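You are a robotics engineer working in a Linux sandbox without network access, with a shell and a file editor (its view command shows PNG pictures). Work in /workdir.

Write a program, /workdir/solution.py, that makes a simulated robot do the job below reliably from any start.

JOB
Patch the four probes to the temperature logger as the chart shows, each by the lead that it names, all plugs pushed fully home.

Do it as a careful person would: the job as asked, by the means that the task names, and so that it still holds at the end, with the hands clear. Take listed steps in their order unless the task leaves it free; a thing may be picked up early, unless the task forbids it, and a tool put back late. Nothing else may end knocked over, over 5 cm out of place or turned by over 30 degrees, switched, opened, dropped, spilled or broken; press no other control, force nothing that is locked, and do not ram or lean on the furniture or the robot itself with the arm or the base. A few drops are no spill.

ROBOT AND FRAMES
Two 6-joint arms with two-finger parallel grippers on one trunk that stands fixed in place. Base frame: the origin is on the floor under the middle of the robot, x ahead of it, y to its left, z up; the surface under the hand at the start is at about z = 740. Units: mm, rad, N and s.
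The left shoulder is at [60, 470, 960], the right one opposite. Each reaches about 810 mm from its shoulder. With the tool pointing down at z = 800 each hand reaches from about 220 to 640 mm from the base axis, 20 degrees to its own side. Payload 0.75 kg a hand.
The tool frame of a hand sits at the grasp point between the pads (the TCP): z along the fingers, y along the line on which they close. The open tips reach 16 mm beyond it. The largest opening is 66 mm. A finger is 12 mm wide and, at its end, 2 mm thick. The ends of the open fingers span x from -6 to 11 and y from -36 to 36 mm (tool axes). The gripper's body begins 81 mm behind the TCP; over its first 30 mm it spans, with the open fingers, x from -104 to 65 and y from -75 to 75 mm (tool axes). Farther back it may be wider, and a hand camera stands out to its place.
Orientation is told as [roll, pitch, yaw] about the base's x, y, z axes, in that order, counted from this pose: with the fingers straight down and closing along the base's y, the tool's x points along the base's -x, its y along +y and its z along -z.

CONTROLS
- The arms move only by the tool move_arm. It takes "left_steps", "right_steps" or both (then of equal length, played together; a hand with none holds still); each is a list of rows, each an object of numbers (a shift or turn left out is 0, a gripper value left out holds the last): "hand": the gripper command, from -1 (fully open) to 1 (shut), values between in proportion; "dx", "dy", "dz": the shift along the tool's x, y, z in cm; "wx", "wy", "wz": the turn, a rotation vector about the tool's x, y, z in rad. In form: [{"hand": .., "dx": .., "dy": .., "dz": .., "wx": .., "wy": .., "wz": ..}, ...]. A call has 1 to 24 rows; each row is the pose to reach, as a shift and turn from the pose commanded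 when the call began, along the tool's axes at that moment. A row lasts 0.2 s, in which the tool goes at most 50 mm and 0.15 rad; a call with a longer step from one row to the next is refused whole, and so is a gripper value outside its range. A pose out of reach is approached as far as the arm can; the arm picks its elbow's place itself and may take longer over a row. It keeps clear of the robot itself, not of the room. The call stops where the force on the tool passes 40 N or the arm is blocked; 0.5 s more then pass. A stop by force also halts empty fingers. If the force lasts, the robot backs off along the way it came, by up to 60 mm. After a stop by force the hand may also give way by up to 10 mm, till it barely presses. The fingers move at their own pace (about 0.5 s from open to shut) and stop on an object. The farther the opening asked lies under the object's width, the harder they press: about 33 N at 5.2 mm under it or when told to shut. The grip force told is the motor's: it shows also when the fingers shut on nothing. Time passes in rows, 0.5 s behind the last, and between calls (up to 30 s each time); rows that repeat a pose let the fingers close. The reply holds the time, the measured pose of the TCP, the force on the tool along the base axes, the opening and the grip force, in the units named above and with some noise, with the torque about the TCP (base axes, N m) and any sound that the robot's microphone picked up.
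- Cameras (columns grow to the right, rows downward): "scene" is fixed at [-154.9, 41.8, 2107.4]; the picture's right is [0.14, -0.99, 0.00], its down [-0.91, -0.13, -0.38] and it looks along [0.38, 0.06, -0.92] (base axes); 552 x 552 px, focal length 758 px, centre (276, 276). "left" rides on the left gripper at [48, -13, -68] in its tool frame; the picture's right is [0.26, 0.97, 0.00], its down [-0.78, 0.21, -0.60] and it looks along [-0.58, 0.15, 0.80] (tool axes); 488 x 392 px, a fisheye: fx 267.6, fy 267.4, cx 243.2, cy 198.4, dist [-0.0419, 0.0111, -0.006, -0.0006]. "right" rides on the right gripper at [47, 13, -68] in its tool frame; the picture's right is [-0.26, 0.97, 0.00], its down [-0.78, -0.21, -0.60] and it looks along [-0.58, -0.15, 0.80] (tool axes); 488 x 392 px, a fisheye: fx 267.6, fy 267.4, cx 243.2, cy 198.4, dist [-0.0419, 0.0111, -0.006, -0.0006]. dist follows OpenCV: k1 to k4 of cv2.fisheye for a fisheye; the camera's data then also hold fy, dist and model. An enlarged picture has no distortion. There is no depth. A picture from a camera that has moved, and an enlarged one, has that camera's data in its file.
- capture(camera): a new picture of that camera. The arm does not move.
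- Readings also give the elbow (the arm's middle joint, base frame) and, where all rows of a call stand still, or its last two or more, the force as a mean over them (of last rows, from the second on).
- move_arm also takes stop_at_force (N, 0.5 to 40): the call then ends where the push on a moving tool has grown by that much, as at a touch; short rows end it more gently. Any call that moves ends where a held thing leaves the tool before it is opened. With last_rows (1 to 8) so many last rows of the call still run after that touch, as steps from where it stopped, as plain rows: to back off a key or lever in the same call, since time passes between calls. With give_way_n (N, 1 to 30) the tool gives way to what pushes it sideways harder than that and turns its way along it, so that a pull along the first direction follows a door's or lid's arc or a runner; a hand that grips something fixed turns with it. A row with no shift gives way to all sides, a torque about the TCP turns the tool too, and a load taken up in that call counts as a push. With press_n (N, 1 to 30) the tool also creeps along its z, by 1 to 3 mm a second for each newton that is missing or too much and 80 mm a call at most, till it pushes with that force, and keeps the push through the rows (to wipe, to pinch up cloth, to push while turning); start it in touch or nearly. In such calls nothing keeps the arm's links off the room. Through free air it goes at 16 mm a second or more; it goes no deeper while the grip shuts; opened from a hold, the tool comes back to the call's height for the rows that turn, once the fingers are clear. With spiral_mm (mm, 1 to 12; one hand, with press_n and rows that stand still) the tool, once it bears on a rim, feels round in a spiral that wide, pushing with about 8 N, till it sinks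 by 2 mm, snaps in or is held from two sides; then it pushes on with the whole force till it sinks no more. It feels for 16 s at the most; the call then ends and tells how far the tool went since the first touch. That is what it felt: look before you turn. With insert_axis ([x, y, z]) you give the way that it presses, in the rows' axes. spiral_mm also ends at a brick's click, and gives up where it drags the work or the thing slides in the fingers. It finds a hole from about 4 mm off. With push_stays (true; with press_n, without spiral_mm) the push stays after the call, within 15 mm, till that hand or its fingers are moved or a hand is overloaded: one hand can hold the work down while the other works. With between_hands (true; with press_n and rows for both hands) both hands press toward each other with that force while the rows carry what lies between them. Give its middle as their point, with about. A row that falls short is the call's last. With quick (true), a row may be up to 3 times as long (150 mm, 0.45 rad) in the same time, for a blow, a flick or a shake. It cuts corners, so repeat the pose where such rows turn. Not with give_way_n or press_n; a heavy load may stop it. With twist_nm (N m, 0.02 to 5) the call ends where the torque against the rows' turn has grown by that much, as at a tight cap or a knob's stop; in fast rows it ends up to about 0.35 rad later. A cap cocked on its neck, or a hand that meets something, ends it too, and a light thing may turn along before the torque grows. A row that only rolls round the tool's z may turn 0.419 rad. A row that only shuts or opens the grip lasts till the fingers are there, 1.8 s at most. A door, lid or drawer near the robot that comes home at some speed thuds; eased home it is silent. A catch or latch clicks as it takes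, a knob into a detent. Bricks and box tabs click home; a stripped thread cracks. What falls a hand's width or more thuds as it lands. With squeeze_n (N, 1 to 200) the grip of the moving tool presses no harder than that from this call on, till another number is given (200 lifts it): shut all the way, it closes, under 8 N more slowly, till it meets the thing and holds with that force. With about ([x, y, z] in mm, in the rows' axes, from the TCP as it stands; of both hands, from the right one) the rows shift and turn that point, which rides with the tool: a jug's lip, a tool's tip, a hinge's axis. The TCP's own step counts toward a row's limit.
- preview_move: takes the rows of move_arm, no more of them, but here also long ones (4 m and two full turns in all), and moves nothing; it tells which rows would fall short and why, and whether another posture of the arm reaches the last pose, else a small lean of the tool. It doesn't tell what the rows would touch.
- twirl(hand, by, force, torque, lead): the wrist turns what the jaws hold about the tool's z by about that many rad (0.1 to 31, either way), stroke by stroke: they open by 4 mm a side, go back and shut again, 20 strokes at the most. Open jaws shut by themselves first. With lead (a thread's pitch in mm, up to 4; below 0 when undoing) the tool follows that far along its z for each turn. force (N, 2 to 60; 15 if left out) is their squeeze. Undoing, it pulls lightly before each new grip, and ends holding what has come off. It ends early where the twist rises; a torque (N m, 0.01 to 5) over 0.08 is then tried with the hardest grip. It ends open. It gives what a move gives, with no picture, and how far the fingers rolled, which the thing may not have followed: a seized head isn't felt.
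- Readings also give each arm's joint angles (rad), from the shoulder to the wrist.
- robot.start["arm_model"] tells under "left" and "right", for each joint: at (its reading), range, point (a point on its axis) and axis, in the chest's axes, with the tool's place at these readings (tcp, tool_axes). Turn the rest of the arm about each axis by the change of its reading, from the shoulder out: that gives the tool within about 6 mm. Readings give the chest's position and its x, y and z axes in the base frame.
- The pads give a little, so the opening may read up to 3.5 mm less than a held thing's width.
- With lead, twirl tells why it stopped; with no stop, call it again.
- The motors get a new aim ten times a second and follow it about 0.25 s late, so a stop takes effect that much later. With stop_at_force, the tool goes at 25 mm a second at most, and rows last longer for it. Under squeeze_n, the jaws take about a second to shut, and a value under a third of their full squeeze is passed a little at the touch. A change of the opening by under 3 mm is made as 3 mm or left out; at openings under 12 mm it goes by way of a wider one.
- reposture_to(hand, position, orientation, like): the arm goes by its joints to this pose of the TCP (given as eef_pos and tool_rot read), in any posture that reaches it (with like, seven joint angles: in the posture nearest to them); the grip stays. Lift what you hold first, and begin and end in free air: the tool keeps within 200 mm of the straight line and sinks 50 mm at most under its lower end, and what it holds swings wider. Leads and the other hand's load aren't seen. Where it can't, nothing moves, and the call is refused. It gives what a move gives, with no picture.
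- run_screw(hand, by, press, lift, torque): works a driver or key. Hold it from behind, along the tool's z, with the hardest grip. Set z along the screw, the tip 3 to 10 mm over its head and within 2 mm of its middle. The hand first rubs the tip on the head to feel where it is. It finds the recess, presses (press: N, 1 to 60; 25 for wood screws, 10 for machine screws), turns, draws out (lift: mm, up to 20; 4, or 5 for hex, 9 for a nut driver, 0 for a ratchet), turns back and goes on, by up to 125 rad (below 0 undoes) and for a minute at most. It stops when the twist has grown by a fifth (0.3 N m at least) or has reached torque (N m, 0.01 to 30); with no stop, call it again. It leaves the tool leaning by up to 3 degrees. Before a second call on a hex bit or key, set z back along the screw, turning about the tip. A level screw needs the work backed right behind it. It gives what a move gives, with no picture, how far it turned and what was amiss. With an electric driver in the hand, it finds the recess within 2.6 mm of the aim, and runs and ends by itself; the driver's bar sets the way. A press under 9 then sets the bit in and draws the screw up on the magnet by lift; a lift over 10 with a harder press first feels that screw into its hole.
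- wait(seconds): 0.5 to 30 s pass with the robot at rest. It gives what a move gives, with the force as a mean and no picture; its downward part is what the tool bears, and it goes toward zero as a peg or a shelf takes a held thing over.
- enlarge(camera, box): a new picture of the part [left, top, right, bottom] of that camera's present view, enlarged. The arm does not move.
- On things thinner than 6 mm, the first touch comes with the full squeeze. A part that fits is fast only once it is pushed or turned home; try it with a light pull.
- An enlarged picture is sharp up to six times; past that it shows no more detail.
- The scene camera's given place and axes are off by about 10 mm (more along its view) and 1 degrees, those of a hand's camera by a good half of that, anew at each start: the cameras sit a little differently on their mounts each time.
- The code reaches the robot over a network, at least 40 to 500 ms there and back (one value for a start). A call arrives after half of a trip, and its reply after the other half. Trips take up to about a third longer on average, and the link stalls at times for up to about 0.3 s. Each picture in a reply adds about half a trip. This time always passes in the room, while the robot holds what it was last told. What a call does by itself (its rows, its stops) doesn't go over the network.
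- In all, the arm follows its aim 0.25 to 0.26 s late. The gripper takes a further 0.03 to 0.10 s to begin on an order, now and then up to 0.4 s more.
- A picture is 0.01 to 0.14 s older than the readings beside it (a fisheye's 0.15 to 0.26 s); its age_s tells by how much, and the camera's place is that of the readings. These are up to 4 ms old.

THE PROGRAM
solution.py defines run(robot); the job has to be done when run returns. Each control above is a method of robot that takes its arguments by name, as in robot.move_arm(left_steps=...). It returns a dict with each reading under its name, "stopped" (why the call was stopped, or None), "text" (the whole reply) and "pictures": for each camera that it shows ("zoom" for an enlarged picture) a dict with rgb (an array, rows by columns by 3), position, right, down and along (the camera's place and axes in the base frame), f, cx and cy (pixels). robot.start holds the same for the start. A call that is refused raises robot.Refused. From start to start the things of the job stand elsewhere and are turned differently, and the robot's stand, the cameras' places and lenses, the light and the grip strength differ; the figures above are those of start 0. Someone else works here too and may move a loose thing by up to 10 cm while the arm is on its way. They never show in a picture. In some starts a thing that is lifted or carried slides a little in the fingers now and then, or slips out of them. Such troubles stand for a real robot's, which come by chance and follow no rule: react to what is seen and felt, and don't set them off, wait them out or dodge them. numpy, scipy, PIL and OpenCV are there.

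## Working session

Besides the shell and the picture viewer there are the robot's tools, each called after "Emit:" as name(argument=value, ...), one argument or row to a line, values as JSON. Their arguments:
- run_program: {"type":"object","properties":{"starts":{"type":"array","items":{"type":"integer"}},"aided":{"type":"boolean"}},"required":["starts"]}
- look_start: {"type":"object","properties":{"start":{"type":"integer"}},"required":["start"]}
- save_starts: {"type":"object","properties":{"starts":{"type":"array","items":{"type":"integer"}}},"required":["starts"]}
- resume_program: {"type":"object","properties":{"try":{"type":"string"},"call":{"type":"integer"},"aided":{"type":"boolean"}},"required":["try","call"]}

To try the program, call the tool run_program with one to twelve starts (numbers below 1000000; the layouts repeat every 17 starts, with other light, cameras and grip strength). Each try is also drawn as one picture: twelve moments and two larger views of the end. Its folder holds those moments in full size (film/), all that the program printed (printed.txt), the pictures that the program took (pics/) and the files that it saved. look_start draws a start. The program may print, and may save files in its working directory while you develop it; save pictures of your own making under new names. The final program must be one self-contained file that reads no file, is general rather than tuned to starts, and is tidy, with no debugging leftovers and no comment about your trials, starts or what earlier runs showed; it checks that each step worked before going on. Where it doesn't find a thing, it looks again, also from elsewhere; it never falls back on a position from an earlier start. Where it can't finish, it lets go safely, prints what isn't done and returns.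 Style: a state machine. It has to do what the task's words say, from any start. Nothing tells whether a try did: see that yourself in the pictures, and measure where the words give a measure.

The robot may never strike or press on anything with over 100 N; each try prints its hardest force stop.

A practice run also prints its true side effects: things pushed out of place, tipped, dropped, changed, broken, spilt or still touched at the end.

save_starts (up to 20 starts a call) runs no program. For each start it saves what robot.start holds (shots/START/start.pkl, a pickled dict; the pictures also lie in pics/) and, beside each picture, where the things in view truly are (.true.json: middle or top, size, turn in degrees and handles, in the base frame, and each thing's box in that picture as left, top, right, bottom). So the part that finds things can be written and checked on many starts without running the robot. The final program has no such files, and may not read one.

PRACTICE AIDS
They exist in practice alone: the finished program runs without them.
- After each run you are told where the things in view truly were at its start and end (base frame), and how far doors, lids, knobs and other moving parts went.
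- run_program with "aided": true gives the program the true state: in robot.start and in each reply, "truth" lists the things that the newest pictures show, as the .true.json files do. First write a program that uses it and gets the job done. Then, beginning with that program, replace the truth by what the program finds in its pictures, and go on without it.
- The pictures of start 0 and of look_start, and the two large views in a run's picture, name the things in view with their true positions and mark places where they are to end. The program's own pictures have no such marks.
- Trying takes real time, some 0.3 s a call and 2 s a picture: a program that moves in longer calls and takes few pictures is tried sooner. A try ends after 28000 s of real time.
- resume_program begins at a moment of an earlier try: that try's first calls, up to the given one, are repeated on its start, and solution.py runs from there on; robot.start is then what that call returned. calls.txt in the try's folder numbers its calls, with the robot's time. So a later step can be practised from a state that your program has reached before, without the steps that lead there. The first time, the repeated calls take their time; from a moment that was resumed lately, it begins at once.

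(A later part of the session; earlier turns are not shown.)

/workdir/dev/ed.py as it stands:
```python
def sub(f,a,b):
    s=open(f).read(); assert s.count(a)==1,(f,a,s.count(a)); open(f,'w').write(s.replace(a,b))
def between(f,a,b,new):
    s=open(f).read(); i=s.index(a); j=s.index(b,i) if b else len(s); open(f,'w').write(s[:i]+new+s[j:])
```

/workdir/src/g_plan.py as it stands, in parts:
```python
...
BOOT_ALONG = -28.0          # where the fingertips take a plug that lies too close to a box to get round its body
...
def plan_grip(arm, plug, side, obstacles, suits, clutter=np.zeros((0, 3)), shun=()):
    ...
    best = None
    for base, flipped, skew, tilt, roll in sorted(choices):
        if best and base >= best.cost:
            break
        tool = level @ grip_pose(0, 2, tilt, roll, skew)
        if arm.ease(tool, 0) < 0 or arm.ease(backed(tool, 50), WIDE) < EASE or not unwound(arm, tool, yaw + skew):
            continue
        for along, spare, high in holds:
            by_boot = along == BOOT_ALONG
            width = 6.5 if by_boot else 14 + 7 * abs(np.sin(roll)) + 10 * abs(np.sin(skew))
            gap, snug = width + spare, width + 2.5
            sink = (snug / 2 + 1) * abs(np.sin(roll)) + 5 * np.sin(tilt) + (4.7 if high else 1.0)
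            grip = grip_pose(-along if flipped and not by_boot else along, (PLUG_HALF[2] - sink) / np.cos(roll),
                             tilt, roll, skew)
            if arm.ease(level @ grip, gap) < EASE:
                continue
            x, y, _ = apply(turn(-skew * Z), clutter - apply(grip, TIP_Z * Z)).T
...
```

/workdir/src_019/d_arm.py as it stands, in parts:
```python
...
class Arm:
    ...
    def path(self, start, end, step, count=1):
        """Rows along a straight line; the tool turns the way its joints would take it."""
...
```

```bash
cd /workdir && sed -n 260,720p src/z_run.py
```

```text
                if same:
                    same[0].setdefault(arm, pose)
                else:
                    found.append({arm: pose})
            found = sorted(found[:len(loose)], key=lambda seen: -next(iter(seen.values()))[1, 3])
            if len(found) == 1 and len(loose) == 2:
                found = found + [{}] if next(iter(found[0].values()))[1, 0] > 0 else [{}] + found
            for end, seen in zip(loose, found + [{}, {}]):
                end.sightings = seen

    def grip_for(self, end, arm, **more):
        """The best grip of an arm on a plug where it was last seen; None if it is out of sight or reach."""
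        if not end.sightings:
            return None
        boxes = {**arm.boxes, **{near.pale: Box(near.box, near.pale) for near in self.ends if near.arm is arm}}
        seated = [boxes[other.pale].plug_in(other.index) for other in self.ends if other.home]

        @lru_cache(maxsize=None)
        def suits(along, tilt):
            return arm is not end.arm or insertion_roll(arm, end.socket, end.pale, as_carried(along, tilt)) is not None

        return plan_grip(arm, end.sighting(arm), end.side, [*boxes.values(), *seated], suits, **more)

    def hands_for(self, ends):
        """Pairs of a plug and an arm that can grip it, each arm once at most."""
        picks = []
        for end in ends:
            first = end.arm if self.mate(end).home else self.arms[end.side < 0]
            free = [arm for arm in (first, self.other(first)) if arm not in [pick[1] for pick in picks]]
            picks += [(end, arm) for arm in free if self.grip_for(end, arm)][:1]
        return picks

    def loop(self, arm, colour):
        """Where a lead will lie once it is in its sockets, as an arm reads it."""
        return loop_between(*(arm.boxes[end.pale].socket(end.index)[:3, 3] for end in self.ends if end.colour == colour))

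    def lies_under(self, end, colour):
        """Whether a loose plug would be hard to get at once another lead is in its sockets."""
        arm = self.arms[end.side < 0]
        if end.colour == colour or not end.sightings:
            return False
        place = end.sighting(arm)[:3, 3]
        room = norm((self.loop(arm, colour) - place)[:, :2], axis=1).min()
        return room < (70 if arm.clearance(place[None]) < CRAMPED else 36)

    def rank(self, colour, loose):
        """First comes a lead that is begun, then one that lies on top, covers no plug, and is near the boxes."""
        lead = [end for end in self.ends if end.colour == colour]
        above = sum(any(table_map.lies_over(other, colour) for table_map in self.maps.values())
                    for other in {end.colour for end in loose} - {colour})
        return (max(end.setbacks for end in lead) // 8, not any(end.home for end in lead), above,
                sum(self.lies_under(end, colour) for end in loose),
                -max([end.place[0] for end in lead if end.sightings], default=0))

    def survey(self):
        """Choose the next lead, and the hands that take its plugs or first move one that is in its way."""
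        self.end, self.stalls, self.picks = None, 0, []
        loose = [end for end in self.ends if not end.home and end.setbacks < MOST_SETBACKS]
        if not loose:
            return State.INSPECT
        for variant in range(4):
            self.map_table(self.arms, variant)
            log("seen", [(end.colour[0], end.side, end.place.round() if end.sightings else None) for end in loose])
            colour = min(sorted({end.colour for end in loose}), key=lambda colour: self.rank(colour, loose))
            log("ranks", [(c[0], self.rank(c, loose)[:4]) for c in {end.colour for end in loose}])
            lead = [end for end in loose if end.colour == colour]
            if all(end.sightings for end in lead):
                break
        for end in loose:
            end.in_the_way = end.setbacks < 4 and self.lies_under(end, colour)
        for end in lead:
            if end.misses > 3 or not any(self.grip_for(end, arm) for arm in self.arms):
                self.end = end
                return State.DRAG
        self.picks = self.hands_for([end for end in loose if end.in_the_way])[:1] or self.hands_for(lead)
        return State.APPROACH

    def see_lying(self, arm, end, span, depth):
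        """Find a lying plug anew, about where it was last seen. Returns the hand's pose for its grip."""
        plug = end.sighting(arm)
        for span in (span, span + 9):
            view = arm.look(plug[:3, 3], 26 + 2 * span)
            fit = fit_lying_plug(view, end.colour, plug, span, depth)
            log("lying", fit.pose[:3, 3], np.degrees(Rotation.from_matrix(fit.pose[:3, :3]).as_euler("xyz")))
            if made_out(view, end.colour, fit):
                end.sightings = {arm: fit.pose}
                return levelled(fit.pose) @ end.grip.tool
        raise Setback(f"{end} is no longer where it was")

    def hover(self, arm, tool, distance=HOVER):
        """Come down from above to a place back along the fingers from a grip."""
        pose = first_easy(arm, (backed(tool, share * distance) for share in (1, 0.75, 0.5)), WIDE)
        route = [first_easy(arm, (raised(pose, up) for up in (70, 35, 0)), WIDE), pose]
        if gap_between(arm.aim, pose)[1] < 0.6 and gap_between(arm.aim, pose)[0] < 100:
            route = [pose]
        elif arm.aim[2, 3] < route[0][2, 3]:
            route = [first_easy(arm, (raised(arm.aim, up) for up in (70, 35, 0)))] + route
        arm.go(*route, gap=WIDE)

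    def approach(self):
        """Look at a plug and what lies round it from close by, and plan the grip."""
        end, arm = self.picks[0]
        self.end, end.grip = end, self.grip_for(end, arm)
        if end.grip is None:
            raise Setback(f"{end} is out of sight or reach")
        plug = end.sighting(arm)
        self.hover(arm, levelled(plug) @ end.grip.tool)
        view = arm.look(plug[:3, 3], 65)
        seen = TableMap([view], plug[:2, 3] - 110, plug[:2, 3] + 110, plug[2, 3], arm.boxes.values(), 6).plugs(end.colour)
        if not seen:
            raise Setback(f"{end} is no longer where it was")
        end.sightings = {arm: min(seen, key=lambda sighting: gap_between(sighting.pose, plug)[0]).pose}
        self.see_lying(arm, end, 5, 14)
        plug = end.sighting(arm)
        around = TableMap([view], plug[:2, 3] - 45, plug[:2, 3] + 45, plug[2, 3] - 4, arm.boxes.values())
        end.grip = self.grip_for(end, arm, clutter=around.clutter(end.colour), shun=end.failed_grips)
        if end.grip is None:
            raise Setback(f"{end} is out of reach")
        tool = levelled(plug) @ end.grip.tool
        log("grip", apply(end.grip.tool, TIP_Z * Z), Rotation.from_matrix(end.grip.tool[:3, :3] @ DOWN).as_euler("ZXY") * 57.3, end.grip.gap, end.grip.cost, arm.clearance(plug[None, :3, 3]))
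        if gap_between(arm.aim, tool)[1] > 0.35:
            self.hover(arm, tool)
            tool = self.see_lying(arm, end, 14, 8)
        arm.go(backed(tool, 42))
        return State.GRIP

    def grip(self):
        """Lower the fingers round a plug, looking on the way, and close them."""
        end, arm = self.picks[0]
        grip, tips = end.grip, TIP_Z * Z
        tool = self.see_lying(arm, end, 9, 5)
        arm.set_gap(grip.gap)
        for back in (18, 16, 14.5):
            arm.creep(backed(tool, back), tips, arm.pose[:3, 2])
            tool = self.see_lying(arm, end, 6, 2)
            log("off", apply(inv(tool) @ arm.pose, tips) - tips)
            if abs(apply(inv(tool) @ arm.pose, tips)[1]) < 0.7 * (grip.gap - grip.snug) / 2:
                break
        plug = end.sighting(arm)
        end.failed_grips.append(tool)
        if grip.rise > 0.7:
            arm.creep(backed(tool, grip.rise + 1), tips, plug[:3, 0])
            log("pre", apply(inv(tool) @ arm.pose, tips) - tips, arm.force)
            arm.set_gap(grip.snug)
        arm.creep(tool, tips, plug[:3, 0])
        log("at", apply(inv(tool) @ arm.pose, tips) - tips, arm.force)
        held = inv(arm.pose) @ plug
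        arm.set_gap(0)
        log("gap", arm.gap)
        out = way_out(arm, plug)
        if arm.gap > CORD_RADIUS and norm(out) > 20:    # drawn out along the table, it is easier to take if it slips
            arm.go(first_easy(arm, (frame(share * out + 3 * Z) @ arm.aim for share in (1, 0.6, 0.3))), step=10)
            log("slid", arm.gap, arm.force)
        if grip.by_boot:
            raise Setback(f"{end} had to be drawn away from the box first")
        if not HOLDING[0] < arm.gap < HOLDING[1]:
            raise Setback(f"the fingers did not close on {end} alone")
        end.holder, (end.held, end.twist) = arm, between_pads(held, arm.gap)
        arm.floor, end.failed_grips, end.misses, self.stalls = plug[2, 3], [], 0, 0
        self.picks.pop(0)
        self.see_held(end, True)
        if grip.flipped or end.in_the_way or end.crossed:
            self.picks = []
            return State.LAY_DOWN
        return State.APPROACH if self.picks else State.LIFT

    def lift(self):
        """Raise the held plugs clear of the other leads, the boxes and the stand, giving their cord a little slack."""
        routes = {}
        for end in self.in_hand():
            arm, plug = end.holder, end.plug
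            if plug[2, 3] > arm.floor + 25:
                continue
            slack, away = frame(-6 * plug[:3, 0]), way_out(arm, plug)
            starts = [shift @ backed(arm.aim, back) for shift in (slack, np.eye(4)) for back in (25, 12)]
            first = first_easy(arm, starts + [raised(arm.aim, 15), frame(away / 3 + 15 * Z) @ arm.aim])
            routes[arm] = [first, first_easy(arm, [frame(away + up * Z) @ slack @ first for up in (45, 25)] + [first])]
        if routes:
            go(routes, step=15)
        return State.BRING

    # ---- putting a plug in

    def see_held(self, end, loose, view=None):
        """Find the plug in the fingers anew. Returns whether it was made out."""
        arm = end.holder
        if arm.gap < HOLDING[0]:
            raise Setback(f"{end} has slipped out")
        view = view or arm.look(end.plug[:3, 3], 30)
        held = end.held @ turn(end.twist * X)
        fit = fit_held_plug(view, end.colour, held, loose)
        if not loose and gap_between(fit.pose, view.tool @ held)[0] > 1:
            fit = fit_held_plug(view, end.colour, held, True)
        log("held", apply(inv(view.tool) @ fit.pose, [0, 0, 0]), grip_figures(frame(-arm.bias) @ inv(view.tool) @ fit.pose) * [1, 1, 57.3], untwisted(inv(view.tool) @ fit.pose)[1], arm.gap)
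        end.crossed = end.setbacks < MOST_SETBACKS / 2 and is_crossed(view, end.colour, fit.pose)
        log("crossed" if end.crossed else "  found uncrossed")
        if not made_out(view, end.colour, fit):
            return False
        end.held, end.twist = untwisted(inv(view.tool) @ fit.pose)
        return True

    def see_socket(self, end, loose):
        """Find the held plug and its socket in one picture. Returns whether the plug was made out."""
        view = end.arm.look([end.socket[:3, 3], apply(end.plug, -PIN_TIP)], 16)
        if not self.see_held(end, loose, view):
            return False
        plug = view.tool @ end.held @ turn(end.twist * X)
        fit = fit_ring_past_plug(view, end.box, end.pale, end.index, plug, 5 if loose else 2)
        log("ring", (fit.pose - end.box)[:3, 3], fit.found.mean(), len(fit.found))
        if fit.found.sum() >= 14 and fit.found.mean() > 0.5:
            end.box = fit.pose
        log("tip", end.tip, np.degrees(rotvec(inv(before(end.socket, 0, end.roll)) @ end.plug)), "F", end.arm.force)
        return True

    def ready(self, end):
        """Whether a plug lies so in the hand that this hand can put it in; sets the roll for that."""
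        if end.holder is not end.arm or end.setbacks >= MOST_SETBACKS or end.crossed or not well_held(end.gripped):
            return False
        roll = insertion_roll(end.arm, end.socket, end.pale, end.gripped)
        end.roll = end.roll if roll is None else roll
        return roll is not None

    def bring(self):
        """Carry one plug to above its socket, while the other hand holds the other end nearby."""
        held = self.in_hand()
        if not held:
            return State.SURVEY
        ready = [end for end in held if self.see_held(end, True) and self.ready(end)]
        if not ready or self.stalls > 3 or any(end.crossed for end in held):
            self.end = min(held, key=lambda end: (not end.crossed, -end.setbacks))
            return State.LAY_DOWN
        self.end = end = ready[0]
        routes = {mate.holder: [self.waiting_pose(mate, end)] for mate in held if mate is not end}
        go({end.arm: [end.tool_at(25, 45)], **routes}, step=22)
        return State.ALIGN

    def waiting_pose(self, mate, end):
        """Where a hand holds one plug of a lead while the other one is put in."""
        side = mate.holder.side
        apart = max(HANDS_APART - side * (mate.socket - end.socket)[1, 3], 0)
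        plugs = [frame([0, side * (apart + more), 40]) @ before(mate.socket, standoff, roll)
                 for more in (0, 50, 100, 150) for standoff in (60, 100, 140, 180, 220) for roll in (0, mate.roll)]
        spans = [gap_between(plug, before(end.socket, 0))[0] for plug in plugs]
        return first_easy(mate.holder, (plug @ inv(mate.held) for plug, span in zip(plugs, spans)
                                        if span <= max(MOST_APART, spans[0])))

    def align(self):
        """Bring the pin square before the hole: forward and downward only, with a look after each step."""
        end, arm = self.end, self.end.arm
        arm.go(end.tool_at(24, 1), step=15)
        if not self.see_socket(end, True) or not self.ready(end):
            raise Setback(f"{end} has shifted in the fingers")
        for standoff, height in ((14, 2), (8, 0.7), (4.5, 0), (2, 0)):
            arm.creep(end.tool_at(standoff, height), apply(end.gripped, PIN_TIP), end.socket[:3, 0])
            if not self.see_socket(end, False) or not well_held(end.gripped):
                raise Setback(f"{end} has shifted in the fingers")
            if end.tip[0] > -6.5 and norm(end.tip[1:]) < 0.9:
                break
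        if norm(end.tip[1:]) > 2:
            raise Setback(f"{end} does not line up with its socket")
        return State.PUSH

    def press(self, end, start, depth, force):
        """From the pose start, aim the pin so deep into its socket, with a force in the socket's axes."""
        axes, pin = end.socket[:3, :3], apply(end.gripped, PIN_TIP)
        target = frame(apply(end.socket, [depth, 0, 0.3]) - apply(start, pin)) @ start
        reply = end.arm.press(target, pin, axes[:, 0] * np.sign(force[0]), axes @ force)
        log("press", depth, force, end.tip, end.arm.force, reply.get("heard"), reply["stopped"])
        return reply

    def push(self):
        """Push along the pin, harder and harder, till the plug snaps home."""
        end, arm = self.end, self.end.arm
        start, snapped = arm.pose, False
        for force in PUSHES:
            reply = self.press(end, start, np.clip(end.tip[0] + 3, 3, PIN_LENGTH), force)
            snapped = "snap" in str(reply.get("heard"))
            if snapped or reply["stopped"] or (force[0] >= 10 and end.tip[0] < 3):
                break
        if not reply["stopped"]:
            snapped |= "snap" in str(self.press(end, start, end.tip[0], (0, 0, 0)).get("heard"))
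        if self.see_socket(end, False) and end.tip[0] > 5.5:
            error = (end.tip - PIN_LENGTH * X) * [snapped, 1, 1]    # the hole shows where the pin truly is
            if norm(error) < 4.5:
                arm.bias = arm.bias + 0.7 * arm.pose[:3, :3].T @ end.socket[:3, :3] @ error
            log("bias", arm.name, arm.bias)
        if not snapped or end.tip[0] < 6:
            raise Setback(f"{end} did not go home")
        return State.RELEASE

    def pull_out(self, end):
        """Draw a plug that is in or at its socket straight back."""
        start = end.arm.pose
        for force in range(2, 33, 3):
            if end.tip[0] < -1:
                break
            self.press(end, start, end.tip[0] - 5, (-force, 0, 0))
        self.press(end, start, -18, (0, 0, 0))

    def release(self):
        end, arm = self.end, self.end.arm
        end.home, end.holder, end.sightings, self.end, self.stalls = True, None, {}, None, 0
        arm.set_gap(28)
        arm.go(first_easy(arm, (backed(arm.aim, back) for back in (45, 30))), step=15)
        self.withdraw(arm)
        return State.BRING

    def withdraw(self, arm):
        """Take an empty hand up and away."""
        ups = [frame([-back, 0, up]) @ arm.aim for up in (70, 40, 0) for back in (20, 50, 0, -30)]
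        arm.go(next((pose for pose in ups if arm.ease(pose) > 0.02), arm.aim), self.perch(arm))

    # ---- when things go otherwise

    def lay_down(self):
        """Put a plug on a free spot of the table, to be gripped anew. Under another cord it stays low."""
        end, arm = self.end, self.end.holder
        clutter = [table_map.clutter(end.colour) for table_map in self.maps.values()]
        if end.in_the_way:
            clutter += [self.loop(arm, colour) for colour in COLOURS if self.lies_under(end, colour)]
        anchor = self.mate(end).place
        anchor = end.place - 450 * end.side * Y if anchor is None else anchor
        tool = free_spot(arm, end.held, end.side, end.arm, anchor, np.concatenate(clutter)) @ inv(end.held)
        height = 12 if end.crossed else 50
        route = [raised(tool, height), raised(tool, min(height, 20))]
        if end.plug[2, 3] < arm.floor + 25:
            route.insert(0, first_easy(arm, (backed(arm.aim, share * height) for share in (0.7, 0.4, 0))))
        arm.go(*route, step=18)
        arm.creep(raised(tool, 2), end.held[:3, 3], X)
        log("laid", end.plug[:3, 3], arm.force)
        end.setbacks += 1
        self.let_go(arm)
        self.end, self.stalls = None, 0
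        return State.LIFT

    def drag(self):
        """Pull a lead by its cord, to bring out a plug that cannot be seen or gripped where it is."""
        end, mate = self.end, self.mate(self.end)
        end.misses, end.failed_grips = 0, []
        near = apply(end.socket, 300 * end.side * Y) if end.place is None else end.place
        arms = self.arms[::end.side]
        grips = [(arm, cord_grip(arm, self.maps[arm], end.colour, near)) for arm in arms]
        arm, tool = next((grip for grip in grips if grip[1] is not None), (None, None))
        if arm is not None:
            self.hover(arm, tool, 60)
            spot = apply(tool, TIP_Z * Z)
            close = TableMap([arm.look(spot, 60)], spot[:2] - 70, spot[:2] + 70, spot[2], arm.boxes.values())
            tool = cord_grip(arm, close, end.colour, spot)
        if tool is None:
            raise Setback(f"the cord of {end} is nowhere to be gripped")
        arm.go(raised(tool, 18), gap=24)
        for height in range(6, -16, -3):
            arm.creep(raised(tool, height), TIP_Z * Z, tool[:3, 0])
            log("down", height, (arm.pose - tool)[:3, 3], arm.force)
            if arm.force[2] > 9 and arm.pose[2, 3] > tool[2, 3] + height + 2:
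                break
        arm.set_gap(0)
        log("cord gap", arm.gap)
        if not 0.3 < arm.gap < 3 * CORD_RADIUS:
            raise Setback(f"the fingers did not close on the cord of {end} alone")
        spot, face = apply(arm.pose, TIP_Z * Z), end.socket[0, 3]
        middle = np.array([face - 200, np.mean([box.pose[1, 3] for box in arm.boxes.values()]), spot[2]])
        pull = unit(unit((spot - near) * [1, 1, 0]) + 0.7 * unit(middle - spot))
        fixed = mate.place if mate.home else spot
        left = max(LEAD_LENGTH - 90 - norm(spot - near), norm(spot - fixed))
        pulls = [length * pull for length in (130, 100, 70, 40, 0) if norm(spot + length * pull - fixed) <= left]
        pose = first_easy(arm, (frame(shift + 25 * Z) @ arm.pose for shift in pulls))
        arm.go(raised(arm.pose, 25), pose, raised(pose, -10), step=15)
        end.setbacks += 1
        self.let_go(arm)
        return State.SURVEY

    def let_go(self, arm):
        for end in self.in_hand():
            if end.holder is arm:
                end.holder, end.sightings = None, {arm: end.plug}
        arm.set_gap(max(arm.gap, 27))
        clear = backed(arm.aim, 40), raised(arm.aim, 30)
        arm.go(next((pose for pose in clear if arm.ease(pose) > 0.02), arm.aim), step=15)
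        self.withdraw(arm)

    def recover(self):
        """Take stock of what the hands still hold, and go on from there."""
        self.end = None
        for arm in self.arms:
            end = next((end for end in self.in_hand() if end.holder is arm), None)
            if end is None or arm.gap < HOLDING[0] or self.stalls > 5:
                if arm.aim[2, 3] < 1000:
                    self.let_go(arm)
            elif end.arm is arm and end.tip[0] > -8 and norm(end.tip[1:]) < 20:
                self.pull_out(end)
        if self.picks and self.in_hand() and self.stalls < 4:
            self.map_table([self.picks[0][1]], self.stalls - 1)
            return State.APPROACH
        if self.picks:
            self.picks, self.stalls = [], 0
        return State.LIFT

    # ---- checking the work

    def seated_depth(self, end):
        """How deep a plug's pin is in its socket, seen with the hand above it; None if it is not there."""
        view = end.arm.look(apply(end.socket, -16 * X), 36)
        plug = before(end.socket, -PIN_LENGTH, end.roll + end.twist)
        end.box = fit_ring_past_plug(view, end.box, end.pale, end.index, plug, 6).pose
        fit, out = fit_seated_plug(view, end.colour, before(end.socket, -PIN_LENGTH, end.roll + end.twist))
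        return PIN_LENGTH - out if made_out(view, end.colour, fit) else None

    def inspect(self):
        """Look at every plug once more, since one lead can drag at another."""
        self.inspections += 1
        if self.inspections > 6:
            return State.FINISH
        for arm in self.arms:
            ends = [end for end in self.ends if end.home and end.arm is arm]
            for end in sorted(ends, key=lambda end: -end.socket[1, 3]):
                self.hover(arm, before(end.socket, -PIN_LENGTH, end.roll) @ grip_pose(tilt=end.tilt), 45)
                depth = self.seated_depth(end)
                log("inspect", end, depth)
                if depth is None or depth < SEATED:
                    print(f"inspect: {end} is not home")
                    end.home = False
                    if depth is not None:
                        self.end, end.sightings = end, {arm: before(end.socket, -depth, end.roll)}
                        return State.REGRIP
            self.withdraw(arm)
        again = any(not end.home and end.setbacks < MOST_SETBACKS for end in self.ends)
        return State.SURVEY if again else State.FINISH

    def regrip(self):
        """Take hold of a plug that is only partly in its socket."""
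        end, arm = self.end, self.end.arm
        plug = end.sightings[arm]
        arm.set_gap(28)
        for back in (17, 0):
            arm.creep(backed(plug @ grip_pose(tilt=end.tilt), back), TIP_Z * Z, plug[:3, 0])
        held = frame(arm.bias) @ inv(arm.pose) @ plug
        arm.set_gap(0)
        end.holder, (end.held, end.twist) = arm, between_pads(held, arm.gap)
        if not self.see_held(end, True):
            raise Setback(f"{end} is not to be made out in the fingers")
        return State.PUSH

    def finish(self):
        undone = [str(end) for end in self.ends if not end.home] if self.ends else ["all four leads"]
        print("not done: " + "; ".join(undone) if undone else "all eight plugs are home")
        for arm in self.arms:
            if arm.aim[2, 3] < 1000:
                self.let_go(arm)
        return State.DONE


def run(robot):
    Job(robot).run()
```

```bash
cd /workdir && python3 - <<'E'
import sys; sys.path.insert(0,'dev')
from ed import *
sub('src/g_plan.py','by_boot = along == BOOT_ALONG','by_boot = bool(along == BOOT_ALONG)')
E
python3 dev/build.py && time python3 dev/t23.py
```

```text
 0 y(1 y3.1 r0.0 t0.40 c12) g b(0 y-0.2 r-0.4 t0.40 c14) r
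 1 b g r y(0 y-0.2 r-0.4 t0.40 c9)
 2 g b[y1] y r
 3 b y r g
 4 y b r g
 5 y(1 y2.9 r-0.6 t0.40 c34) g b r
 6 y r b g
 7 b g r y
 8 b[y1] y g r
 9 y b r g
10 b y r g
11 y(1 y0.3 r0.5 t0.40 c6) b[g1] g r
12 g y b r
13 g y[b0](1 y3.1 r0.0 t0.40 c12) b r
real	0m11.274s
user	0m11.417s
sys	0m0.040s
```

Emit:
run_program(
  starts=[13,0,16,11,1,2],
  aided=true,
)

```text
start 13: the program ran to its end; ended at 1140 s after 1131 calls; force stops 1, the hardest at 43 N; side effects: blue lead b on the floor; blue lead a is still touched; picture: runs/020_start13/film.png
truly, at the start (base frame, mm): yellow lead middle [510.0, 249.0, 744.0]; yellow plug middle [566.0, 514.0, 747.0], turned 155.0 degrees; yellow plug middle [433.0, -10.0, 747.0], turned -107.0 degrees; red lead middle [357.0, 141.0, 743.0]; red plug middle [351.0, 410.0, 747.0], turned -158.0 degrees; red plug middle [364.0, -129.0, 747.0], turned -132.0 degrees; blue lead middle [417.0, 48.0, 743.0]; blue plug middle [438.0, 317.0, 747.0], turned -18.0 degrees; blue plug middle [397.0, -221.0, 747.0], turned -134.0 degrees; green lead middle [460.0, 117.0, 743.0]; green plug middle [480.0, 386.0, 747.0], turned -119.0 degrees; green plug middle [439.0, -152.0, 747.0], turned 71.0 degrees
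truly, at the end (base frame, mm): yellow lead middle [480.0, 204.0, 763.0]; yellow plug middle [567.0, 409.0, 786.0], turned -159.0 degrees; yellow plug middle [567.0, 7.0, 785.0], turned 91.0 degrees; red lead middle [439.0, 242.0, 755.0]; red plug middle [568.0, 353.0, 785.0], turned -14.0 degrees; red plug middle [567.0, 119.0, 785.0], turned -10.0 degrees; blue lead middle [199.0, 127.0, 63.0]; blue plug middle [95.0, -99.0, 148.0], turned 137.0 degrees; green lead middle [445.0, 190.0, 760.0]; green plug middle [568.0, 241.0, 785.0], turned -141.0 degrees; green plug middle [568.0, 63.0, 785.0], turned 78.0 degrees
 socket 3 of the probe box is nowhere to be gripped
drag: the cord of the blue plug for socket 3 of the probe box is nowhere to be gripped
drag: the cord of the blue plug for socket 3 of the probe box is nowhere to be gripped
drag: the cord of the blue plug for socket 3 of the probe box is nowhere to be gripped
drag: the cord of the blue plug for socket 3 of the probe box is nowhere to be gripped
drag: the cord of the blue plug for socket 3 of the probe box is nowhere to be gripped
drag: the cord of the blue plug for socket 3 of the probe box is nowhere to be gripped
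drag: the cord of the blue plug for socket 3 of the probe box is nowhere to be gripped
drag: the cord of the blue plug for socket 3 of the probe box is nowhere to be gripped
drag: the cord of the blue plug for socket 3 of the probe box is nowhere to be gripped
drag: the cord of the blue plug for socket 3 of the probe box is nowhere to be gripped
drag: the cord of the blue plug for socket 3 of the probe box is nowhere to be gripped
drag: the cord of the blue plug for socket 4 of the logger is nowhere to be gripped
drag: the cord of the blue plug for socket 4 of the logger is nowhere to be gripped
drag: the cord of the blue plug for socket 4 of the logger is nowhere to be gripped
drag: the cord of the blue plug for socket 4 of the logger is nowhere to be gripped
drag: the cord of the blue plug for socket 4 of the logger is nowhere to be gripped
drag: the cord of the blue plug for socket 4 of the logger is nowhere to be gripped
drag: the cord of the blue plug for socket 4 of the logger is nowhere to be gripped
drag: the cord of the blue plug for socket 4 of the logger is nowhere to be gripped
drag: the cord of the blue plug for socket 4 of the logger is nowhere to be gripped
drag: the cord of the blue plug for socket 4 of the logger is nowhere to be gripped
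drag: the cord of the blue plug for socket 4 of the logger is nowhere to be gripped
drag: the cord of the blue plug for socket 4 of the logger is nowhere to be gripped
drag: the cord of the blue plug for socket 4 of the logger is nowhere to be gripped
drag: the cord of the blue plug for socket 4 of the logger is nowhere to be gripped
drag: the cord of the blue plug for socket 4 of the logger is nowhere to be gripped
inspect: the yellow plug for socket 1 of the probe box is not home
push: the yellow plug for socket 1 of the probe box did not go home
not done: the blue plug for socket 3 of the probe box; the blue plug for socket 4 of the logger

start 0: the program ran to its end; ended at 733 s after 598 calls; force stops 1, the hardest at 44 N; side effects: none; picture: runs/020_start0/film.png
truly, at the start (base frame, mm): yellow lead middle [466.0, 97.0, 744.0]; yellow plug middle [449.0, 367.0, 747.0], turned -80.0 degrees; yellow plug middle [476.0, -172.0, 747.0], turned 49.0 degrees; red lead middle [267.0, 88.0, 743.0]; red plug middle [263.0, 357.0, 747.0], turned -158.0 degrees; red plug middle [272.0, -182.0, 747.0], turned -133.0 degrees; blue lead middle [453.0, 17.0, 743.0]; blue plug middle [475.0, 284.0, 747.0], turned -24.0 degrees; blue plug middle [432.0, -250.0, 747.0], turned -84.0 degrees; green lead middle [358.0, 237.0, 743.0]; green plug middle [396.0, 504.0, 747.0], turned -116.0 degrees; green plug middle [321.0, -30.0, 747.0], turned -84.0 degrees
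truly, at the end (base frame, mm): yellow lead middle [376.0, 155.0, 762.0]; yellow plug middle [467.0, 358.0, 785.0], turned 159.0 degrees; yellow plug middle [468.0, -43.0, 785.0], turned -16.0 degrees; red lead middle [337.0, 197.0, 762.0]; red plug middle [468.0, 303.0, 785.0], turned -86.0 degrees; red plug middle [468.0, 69.0, 786.0], turned -84.0 degrees; blue lead middle [359.0, 60.0, 756.0]; blue plug middle [468.0, 247.0, 785.0], turned -35.0 degrees; blue plug middle [468.0, -99.0, 785.0], turned -80.0 degrees; green lead middle [333.0, 118.0, 760.0]; green plug middle [468.0, 191.0, 785.0], turned 95.0 degrees; green plug middle [467.0, 13.0, 785.0], turned -67.0 degrees
chart: probe 1 - yellow - CH 3, probe 2 - red - CH 1, probe 3 - blue - CH 4, probe 4 - green - CH 2
grip: the fingers did not close on the blue plug for socket 3 of the probe box alone
grip: the fingers did not close on the blue plug for socket 3 of the probe box alone
bring: a move was stopped (stopped in row 11 (right hand): the arm was blocked (hand on something outside); the commanded pose is now the measured one)
bring: a move was stopped (stopped in row 7 (right hand): the arm was blocked (hand on something outside); the commanded pose is now the measured one)
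bring: a move was stopped (stopped in row 6 (right hand): the arm was blocked (hand on something outside); the commanded pose is now the measured one)
align: a move was stopped (stopped in row 4 (right hand): the force on the tool passed its limit at 44 N (the readings are from after the stop); the commanded pose is now the measured one)
align: the yellow plug for socket 3 of the logger does not line up with its socket
inspect: the blue plug for socket 4 of the logger is not home
push: the blue plug for socket 4 of the logger did not go home
all eight plugs are home

start 16: the program ran to its end; ended at 1055 s after 643 calls; force stops 0; side effects: none; picture: runs/020_start16/film.png
truly, at the start (base frame, mm): yellow lead middle [460.0, 111.0, 743.0]; yellow plug middle [460.0, 377.0, 747.0], turned -59.0 degrees; yellow plug middle [471.0, -153.0, 747.0], turned -81.0 degrees; red lead middle [300.0, 51.0, 743.0]; red plug middle [232.0, 308.0, 747.0], turned -97.0 degrees; red plug middle [361.0, -207.0, 747.0], turned -91.0 degrees; blue lead middle [455.0, -31.0, 744.0]; blue plug middle [439.0, 235.0, 747.0], turned -57.0 degrees; blue plug middle [460.0, -298.0, 747.0], turned 112.0 degrees; green lead middle [286.0, 91.0, 744.0]; green plug middle [287.0, 362.0, 747.0], turned -59.0 degrees; green plug middle [289.0, -178.0, 747.0], turned -122.0 degrees
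truly, at the end (base frame, mm): yellow lead middle [383.0, 98.0, 759.0]; yellow plug middle [467.0, 309.0, 785.0], turned 133.0 degrees; yellow plug middle [467.0, -93.0, 786.0], turned 26.0 degrees; red lead middle [337.0, 142.0, 760.0]; red plug middle [468.0, 253.0, 785.0], turned 101.0 degrees; red plug middle [467.0, 19.0, 786.0], turned -76.0 degrees; blue lead middle [371.0, 23.0, 759.0]; blue plug middle [468.0, 197.0, 785.0], turned 24.0 degrees; blue plug middle [467.0, -149.0, 785.0], turned 31.0 degrees; green lead middle [414.0, 69.0, 761.0]; green plug middle [468.0, 141.0, 785.0], turned 66.0 degrees; green plug middle [467.0, -37.0, 785.0], turned 52.0 degrees
chart: probe 1 - yellow - CH 3, probe 2 - red - CH 1, probe 3 - blue - CH 4, probe 4 - green - CH 2
align: the red plug for socket 1 of the logger does not line up with its socket
grip: the fingers did not close on the yellow plug for socket 1 of the probe box alone
inspect: the green plug for socket 4 of the probe box is not home
all eight plugs are home

start 11: the program ran to its end; ended at 965 s after 562 calls; force stops 0; side effects: none; picture: runs/020_start11/film.png
truly, at the start (base frame, mm): yellow lead middle [400.0, 233.0, 743.0]; yellow plug middle [404.0, 502.0, 747.0], turned -7.0 degrees; yellow plug middle [395.0, -37.0, 747.0], turned 18.0 degrees; red lead middle [211.0, 91.0, 743.0]; red plug middle [212.0, 360.0, 747.0], turned -160.0 degrees; red plug middle [209.0, -179.0, 747.0], turned -134.0 degrees; blue lead middle [305.0, -50.0, 744.0]; blue plug middle [383.0, 209.0, 749.0], turned -24.0 degrees; blue plug middle [251.0, -315.0, 747.0], turned 153.0 degrees; green lead middle [351.0, 147.0, 743.0]; green plug middle [381.0, 414.0, 747.0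], turned 6.0 degrees; green plug middle [326.0, -122.0, 747.0], turned -119.0 degrees; patch chart middle [674.0, 124.0, 903.0], turned -85.0 degrees
truly, at the end (base frame, mm): yellow lead middle [325.0, 110.0, 763.0]; yellow plug middle [418.0, 309.0, 785.0], turned -73.0 degrees; yellow plug middle [417.0, -93.0, 786.0], turned -13.0 degrees; red lead middle [287.0, 128.0, 760.0]; red plug middle [418.0, 253.0, 785.0], turned -75.0 degrees; red plug middle [418.0, 19.0, 785.0], turned 9.0 degrees; blue lead middle [307.0, 18.0, 759.0]; blue plug middle [418.0, 197.0, 785.0], turned 91.0 degrees; blue plug middle [418.0, -149.0, 785.0], turned 33.0 degrees; green lead middle [300.0, 101.0, 761.0]; green plug middle [418.0, 141.0, 785.0], turned -156.0 degrees; green plug middle [418.0, -37.0, 785.0], turned -42.0 degrees
chart: probe 1 - yellow - CH 3, probe 2 - red - CH 1, probe 3 - blue - CH 4, probe 4 - green - CH 2
push: the blue plug for socket 4 of the logger did not go home
inspect: the yellow plug for socket 3 of the logger is not home
push: the yellow plug for socket 3 of the logger did not go home
all eight plugs are home

start 1: the program ran to its end; ended at 47 s after 34 calls; force stops 0; side effects: none; picture: runs/020_start1/film.png
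truly, at the start (base frame, mm): yellow lead middle [360.0, 15.0, 743.0]; yellow plug middle [412.0, 276.0, 747.0], turned -71.0 degrees; yellow plug middle [311.0, -246.0, 747.0], turned -82.0 degrees; red lead middle [251.0, -71.0, 743.0]; red plug middle [275.0, 197.0, 747.0], turned -165.0 degrees; red plug middle [226.0, -340.0, 747.0], turned -139.0 degrees; blue lead middle [344.0, 40.0, 744.0]; blue plug middle [320.0, 308.0, 747.0], turned -19.0 degrees; blue plug middle [384.0, -223.0, 747.0], turned 10.0 degrees; green lead middle [335.0, 180.0, 744.0]; green plug middle [292.0, 446.0, 747.0], turned 87.0 degrees; green plug middle [385.0, -86.0, 747.0], turned -119.0 degrees; patch chart middle [697.0, 23.0, 903.0], turned -83.0 degrees
truly, at the end (base frame, mm): yellow lead middle [360.0, 15.0, 743.0]; yellow plug middle [412.0, 276.0, 747.0], turned -71.0 degrees; yellow plug middle [311.0, -246.0, 747.0], turned -82.0 degrees; red lead middle [251.0, -71.0, 743.0]; red plug middle [275.0, 197.0, 747.0], turned -165.0 degrees; red plug middle [226.0, -340.0, 747.0], turned -139.0 degrees; blue lead middle [344.0, 40.0, 744.0]; blue plug middle [320.0, 308.0, 747.0], turned -19.0 degrees; blue plug middle [384.0, -223.0, 747.0], turned 10.0 degrees; green lead middle [335.0, 180.0, 744.0]; green plug middle [292.0, 446.0, 747.0], turned 87.0 degrees; green plug middle [385.0, -86.0, 747.0], turned -119.0 degrees
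chart: probe 1 - yellow - CH 3, probe 2 - red - CH 1, probe 3 - blue - CH 4, probe 4 - green - CH 2
measure_sockets: the socket of the yellow plug for socket 1 of the probe box is not to be seen
measure_sockets: the socket of the yellow plug for socket 1 of the probe box is not to be seen
measure_sockets: the socket of the yellow plug for socket 1 of the probe box is not to be seen
measure_sockets: the socket of the yellow plug for socket 1 of the probe box is not to be seen
not done: the yellow plug for socket 1 of the probe box; the yellow plug for socket 3 of the logger; the red plug for socket 2 of the probe box; the red plug for socket 1 of the logger; the blue plug for socket 3 of the probe box; the blue plug for socket 4 of the logger; the green plug for socket 4 of the probe box; the green plug for socket 2 of the logger

start 2: the program ran to its end; ended at 860 s after 641 calls; force stops 1, the hardest at 40 N; side effects: none; picture: runs/020_start2/film.png
truly, at the start (base frame, mm): yellow lead middle [377.0, 152.0, 745.0]; yellow plug middle [405.0, 416.0, 747.0], turned -162.0 degrees; yellow plug middle [370.0, -110.0, 750.0], turned -15.0 degrees; red lead middle [260.0, -16.0, 743.0]; red plug middle [227.0, 252.0, 747.0], turned -152.0 degrees; red plug middle [293.0, -283.0, 747.0], turned -127.0 degrees; blue lead middle [395.0, -35.0, 743.0]; blue plug middle [458.0, 226.0, 747.0], turned -81.0 degrees; blue plug middle [331.0, -296.0, 747.0], turned -65.0 degrees; green lead middle [375.0, 153.0, 744.0]; green plug middle [331.0, 419.0, 747.0], turned 74.0 degrees; green plug middle [419.0, -114.0, 747.0], turned -121.0 degrees
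truly, at the end (base frame, mm): yellow lead middle [375.0, 102.0, 762.0]; yellow plug middle [467.0, 308.0, 785.0], turned -123.0 degrees; yellow plug middle [467.0, -92.0, 785.0], turned 13.0 degrees; red lead middle [341.0, 114.0, 760.0]; red plug middle [467.0, 253.0, 785.0], turned 40.0 degrees; red plug middle [467.0, 19.0, 786.0], turned -57.0 degrees; blue lead middle [360.0, 13.0, 758.0]; blue plug middle [468.0, 197.0, 785.0], turned 78.0 degrees; blue plug middle [467.0, -149.0, 786.0], turned 11.0 degrees; green lead middle [356.0, 63.0, 762.0]; green plug middle [467.0, 141.0, 785.0], turned -158.0 degrees; green plug middle [467.0, -37.0, 786.0], turned 14.0 degrees
chart: probe 1 - yellow - CH 3, probe 2 - red - CH 1, probe 3 - blue - CH 4, probe 4 - green - CH 2
grip: a pose is out of reach
grip: a move was stopped (a pose is out of reach)
grip: a move was stopped (a pose is out of reach)
grip: a move was stopped (a pose is out of reach)
push: the red plug for socket 2 of the probe box did not go home
align: the red plug for socket 1 of the logger does not line up with its socket
push: the red plug for socket 1 of the logger did not go home
all eight plugs are home
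```

```bash
cd /workdir && cp -r src src_020 && cat dev/lg.py dev/pics.py; cat runs/020_start1/debug.txt | tail -30; ls runs/020_start1/pics | tail -12
```

```text
import re,sys
# lg.py run a b [exclude regex]
ex=sys.argv[4] if len(sys.argv)>4 else 'found|lying|ring|seen|APPROACH|GRIP|RECOVER|LIFT|BRING'
for l in open(f'/workdir/runs/{sys.argv[1]}/debug.txt'):
    m=re.match(r'\[(\d+)\]',l)
    if m and int(sys.argv[2])<=int(m[1])<=int(sys.argv[3]) and not re.search(ex,l): print(re.sub(r' +',' ',l.strip().replace(' plug for socket','').replace(' of the',''))[:120])
import sys; sys.path.insert(0,'/workdir/dev')
from core import *
lg=load('runs/'+sys.argv[1],False); want=[int(x) for x in sys.argv[2].split(',')]; W=int(sys.argv[3]) if len(sys.argv)>3 else 480
ims=[]
for n,name,kw,r in lg:
    if name!='note' and n in want:
        for c,p in r['pictures'].items():
            im=cv2.imread(p['file']); k=W/max(im.shape[:2]); im=cv2.resize(im,None,fx=k,fy=k,interpolation=cv2.INTER_AREA); o=np.zeros((W,W,3),np.uint8); o[:im.shape[0],:im.shape[1]]=im
            cv2.putText(o,f"{n} {kw.get('camera',c)}",(4,16),0,.55,(0,0,255),2); ims.append(o)
C=max(1,min(len(ims),1500//W))
while len(ims)%C: ims.append(np.zeros((W,W,3),np.uint8))
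cv2.imwrite('dev/o.png',np.vstack([np.hstack(ims[i:i+C]) for i in range(0,len(ims),C)]))
[0] CALIBRATE None
[2] fingers left 0.99 [ 43.3 -15.2 -65.1]
[3] fingers right 1.0 [ 54.7  13.6 -71.3]
[3] FIND_BOXES None
[6] box left True [431.4 156.8 791.5] 3.78
[10] box right False [ 437.3 -124.4  786.7] 3.95
[14] box left False [ 428.6 -131.5  785.6] 3.54
[18] box right True [437.  166.3 780.2] 3.98
[19] READ_CHART None
[23] MEASURE_SOCKETS None
[25] socket the yellow plug for socket 1 of the probe box left 0.0 [-0.5 14.2  9.2] [-4.8  0.3  3.5] 0.12 192
[25] SETBACK the socket of the yellow plug for socket 1 of the probe box is not to be seen
[25] MEASURE_SOCKETS None
[27] socket the yellow plug for socket 1 of the probe box left 0.0 [ 6.1 15.1 15.1] [-5.4  0.2  3.7] 0.1 192
[27] SETBACK the socket of the yellow plug for socket 1 of the probe box is not to be seen
[27] MEASURE_SOCKETS None
[29] socket the yellow plug for socket 1 of the probe box left 0.0 [ 0.5  7.1 13.9] [-5.5  0.2  3.6] 0.09 166
[29] SETBACK the socket of the yellow plug for socket 1 of the probe box is not to be seen
[29] MEASURE_SOCKETS None
[31] socket the yellow plug for socket 1 of the probe box left 0.0 [ 0.6  7.4 14. ] [-5.6  0.2  3.7] 0.09 165
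[31] SETBACK the socket of the yellow plug for socket 1 of the probe box is not to be seen
[31] FINISH None
026_zoom.json
026_zoom.png
027_zoom.json
027_zoom.png
031_zoom.json
031_zoom.png
033_zoom.json
033_zoom.png
035_zoom.json
035_zoom.png
037_zoom.json
037_zoom.png
```

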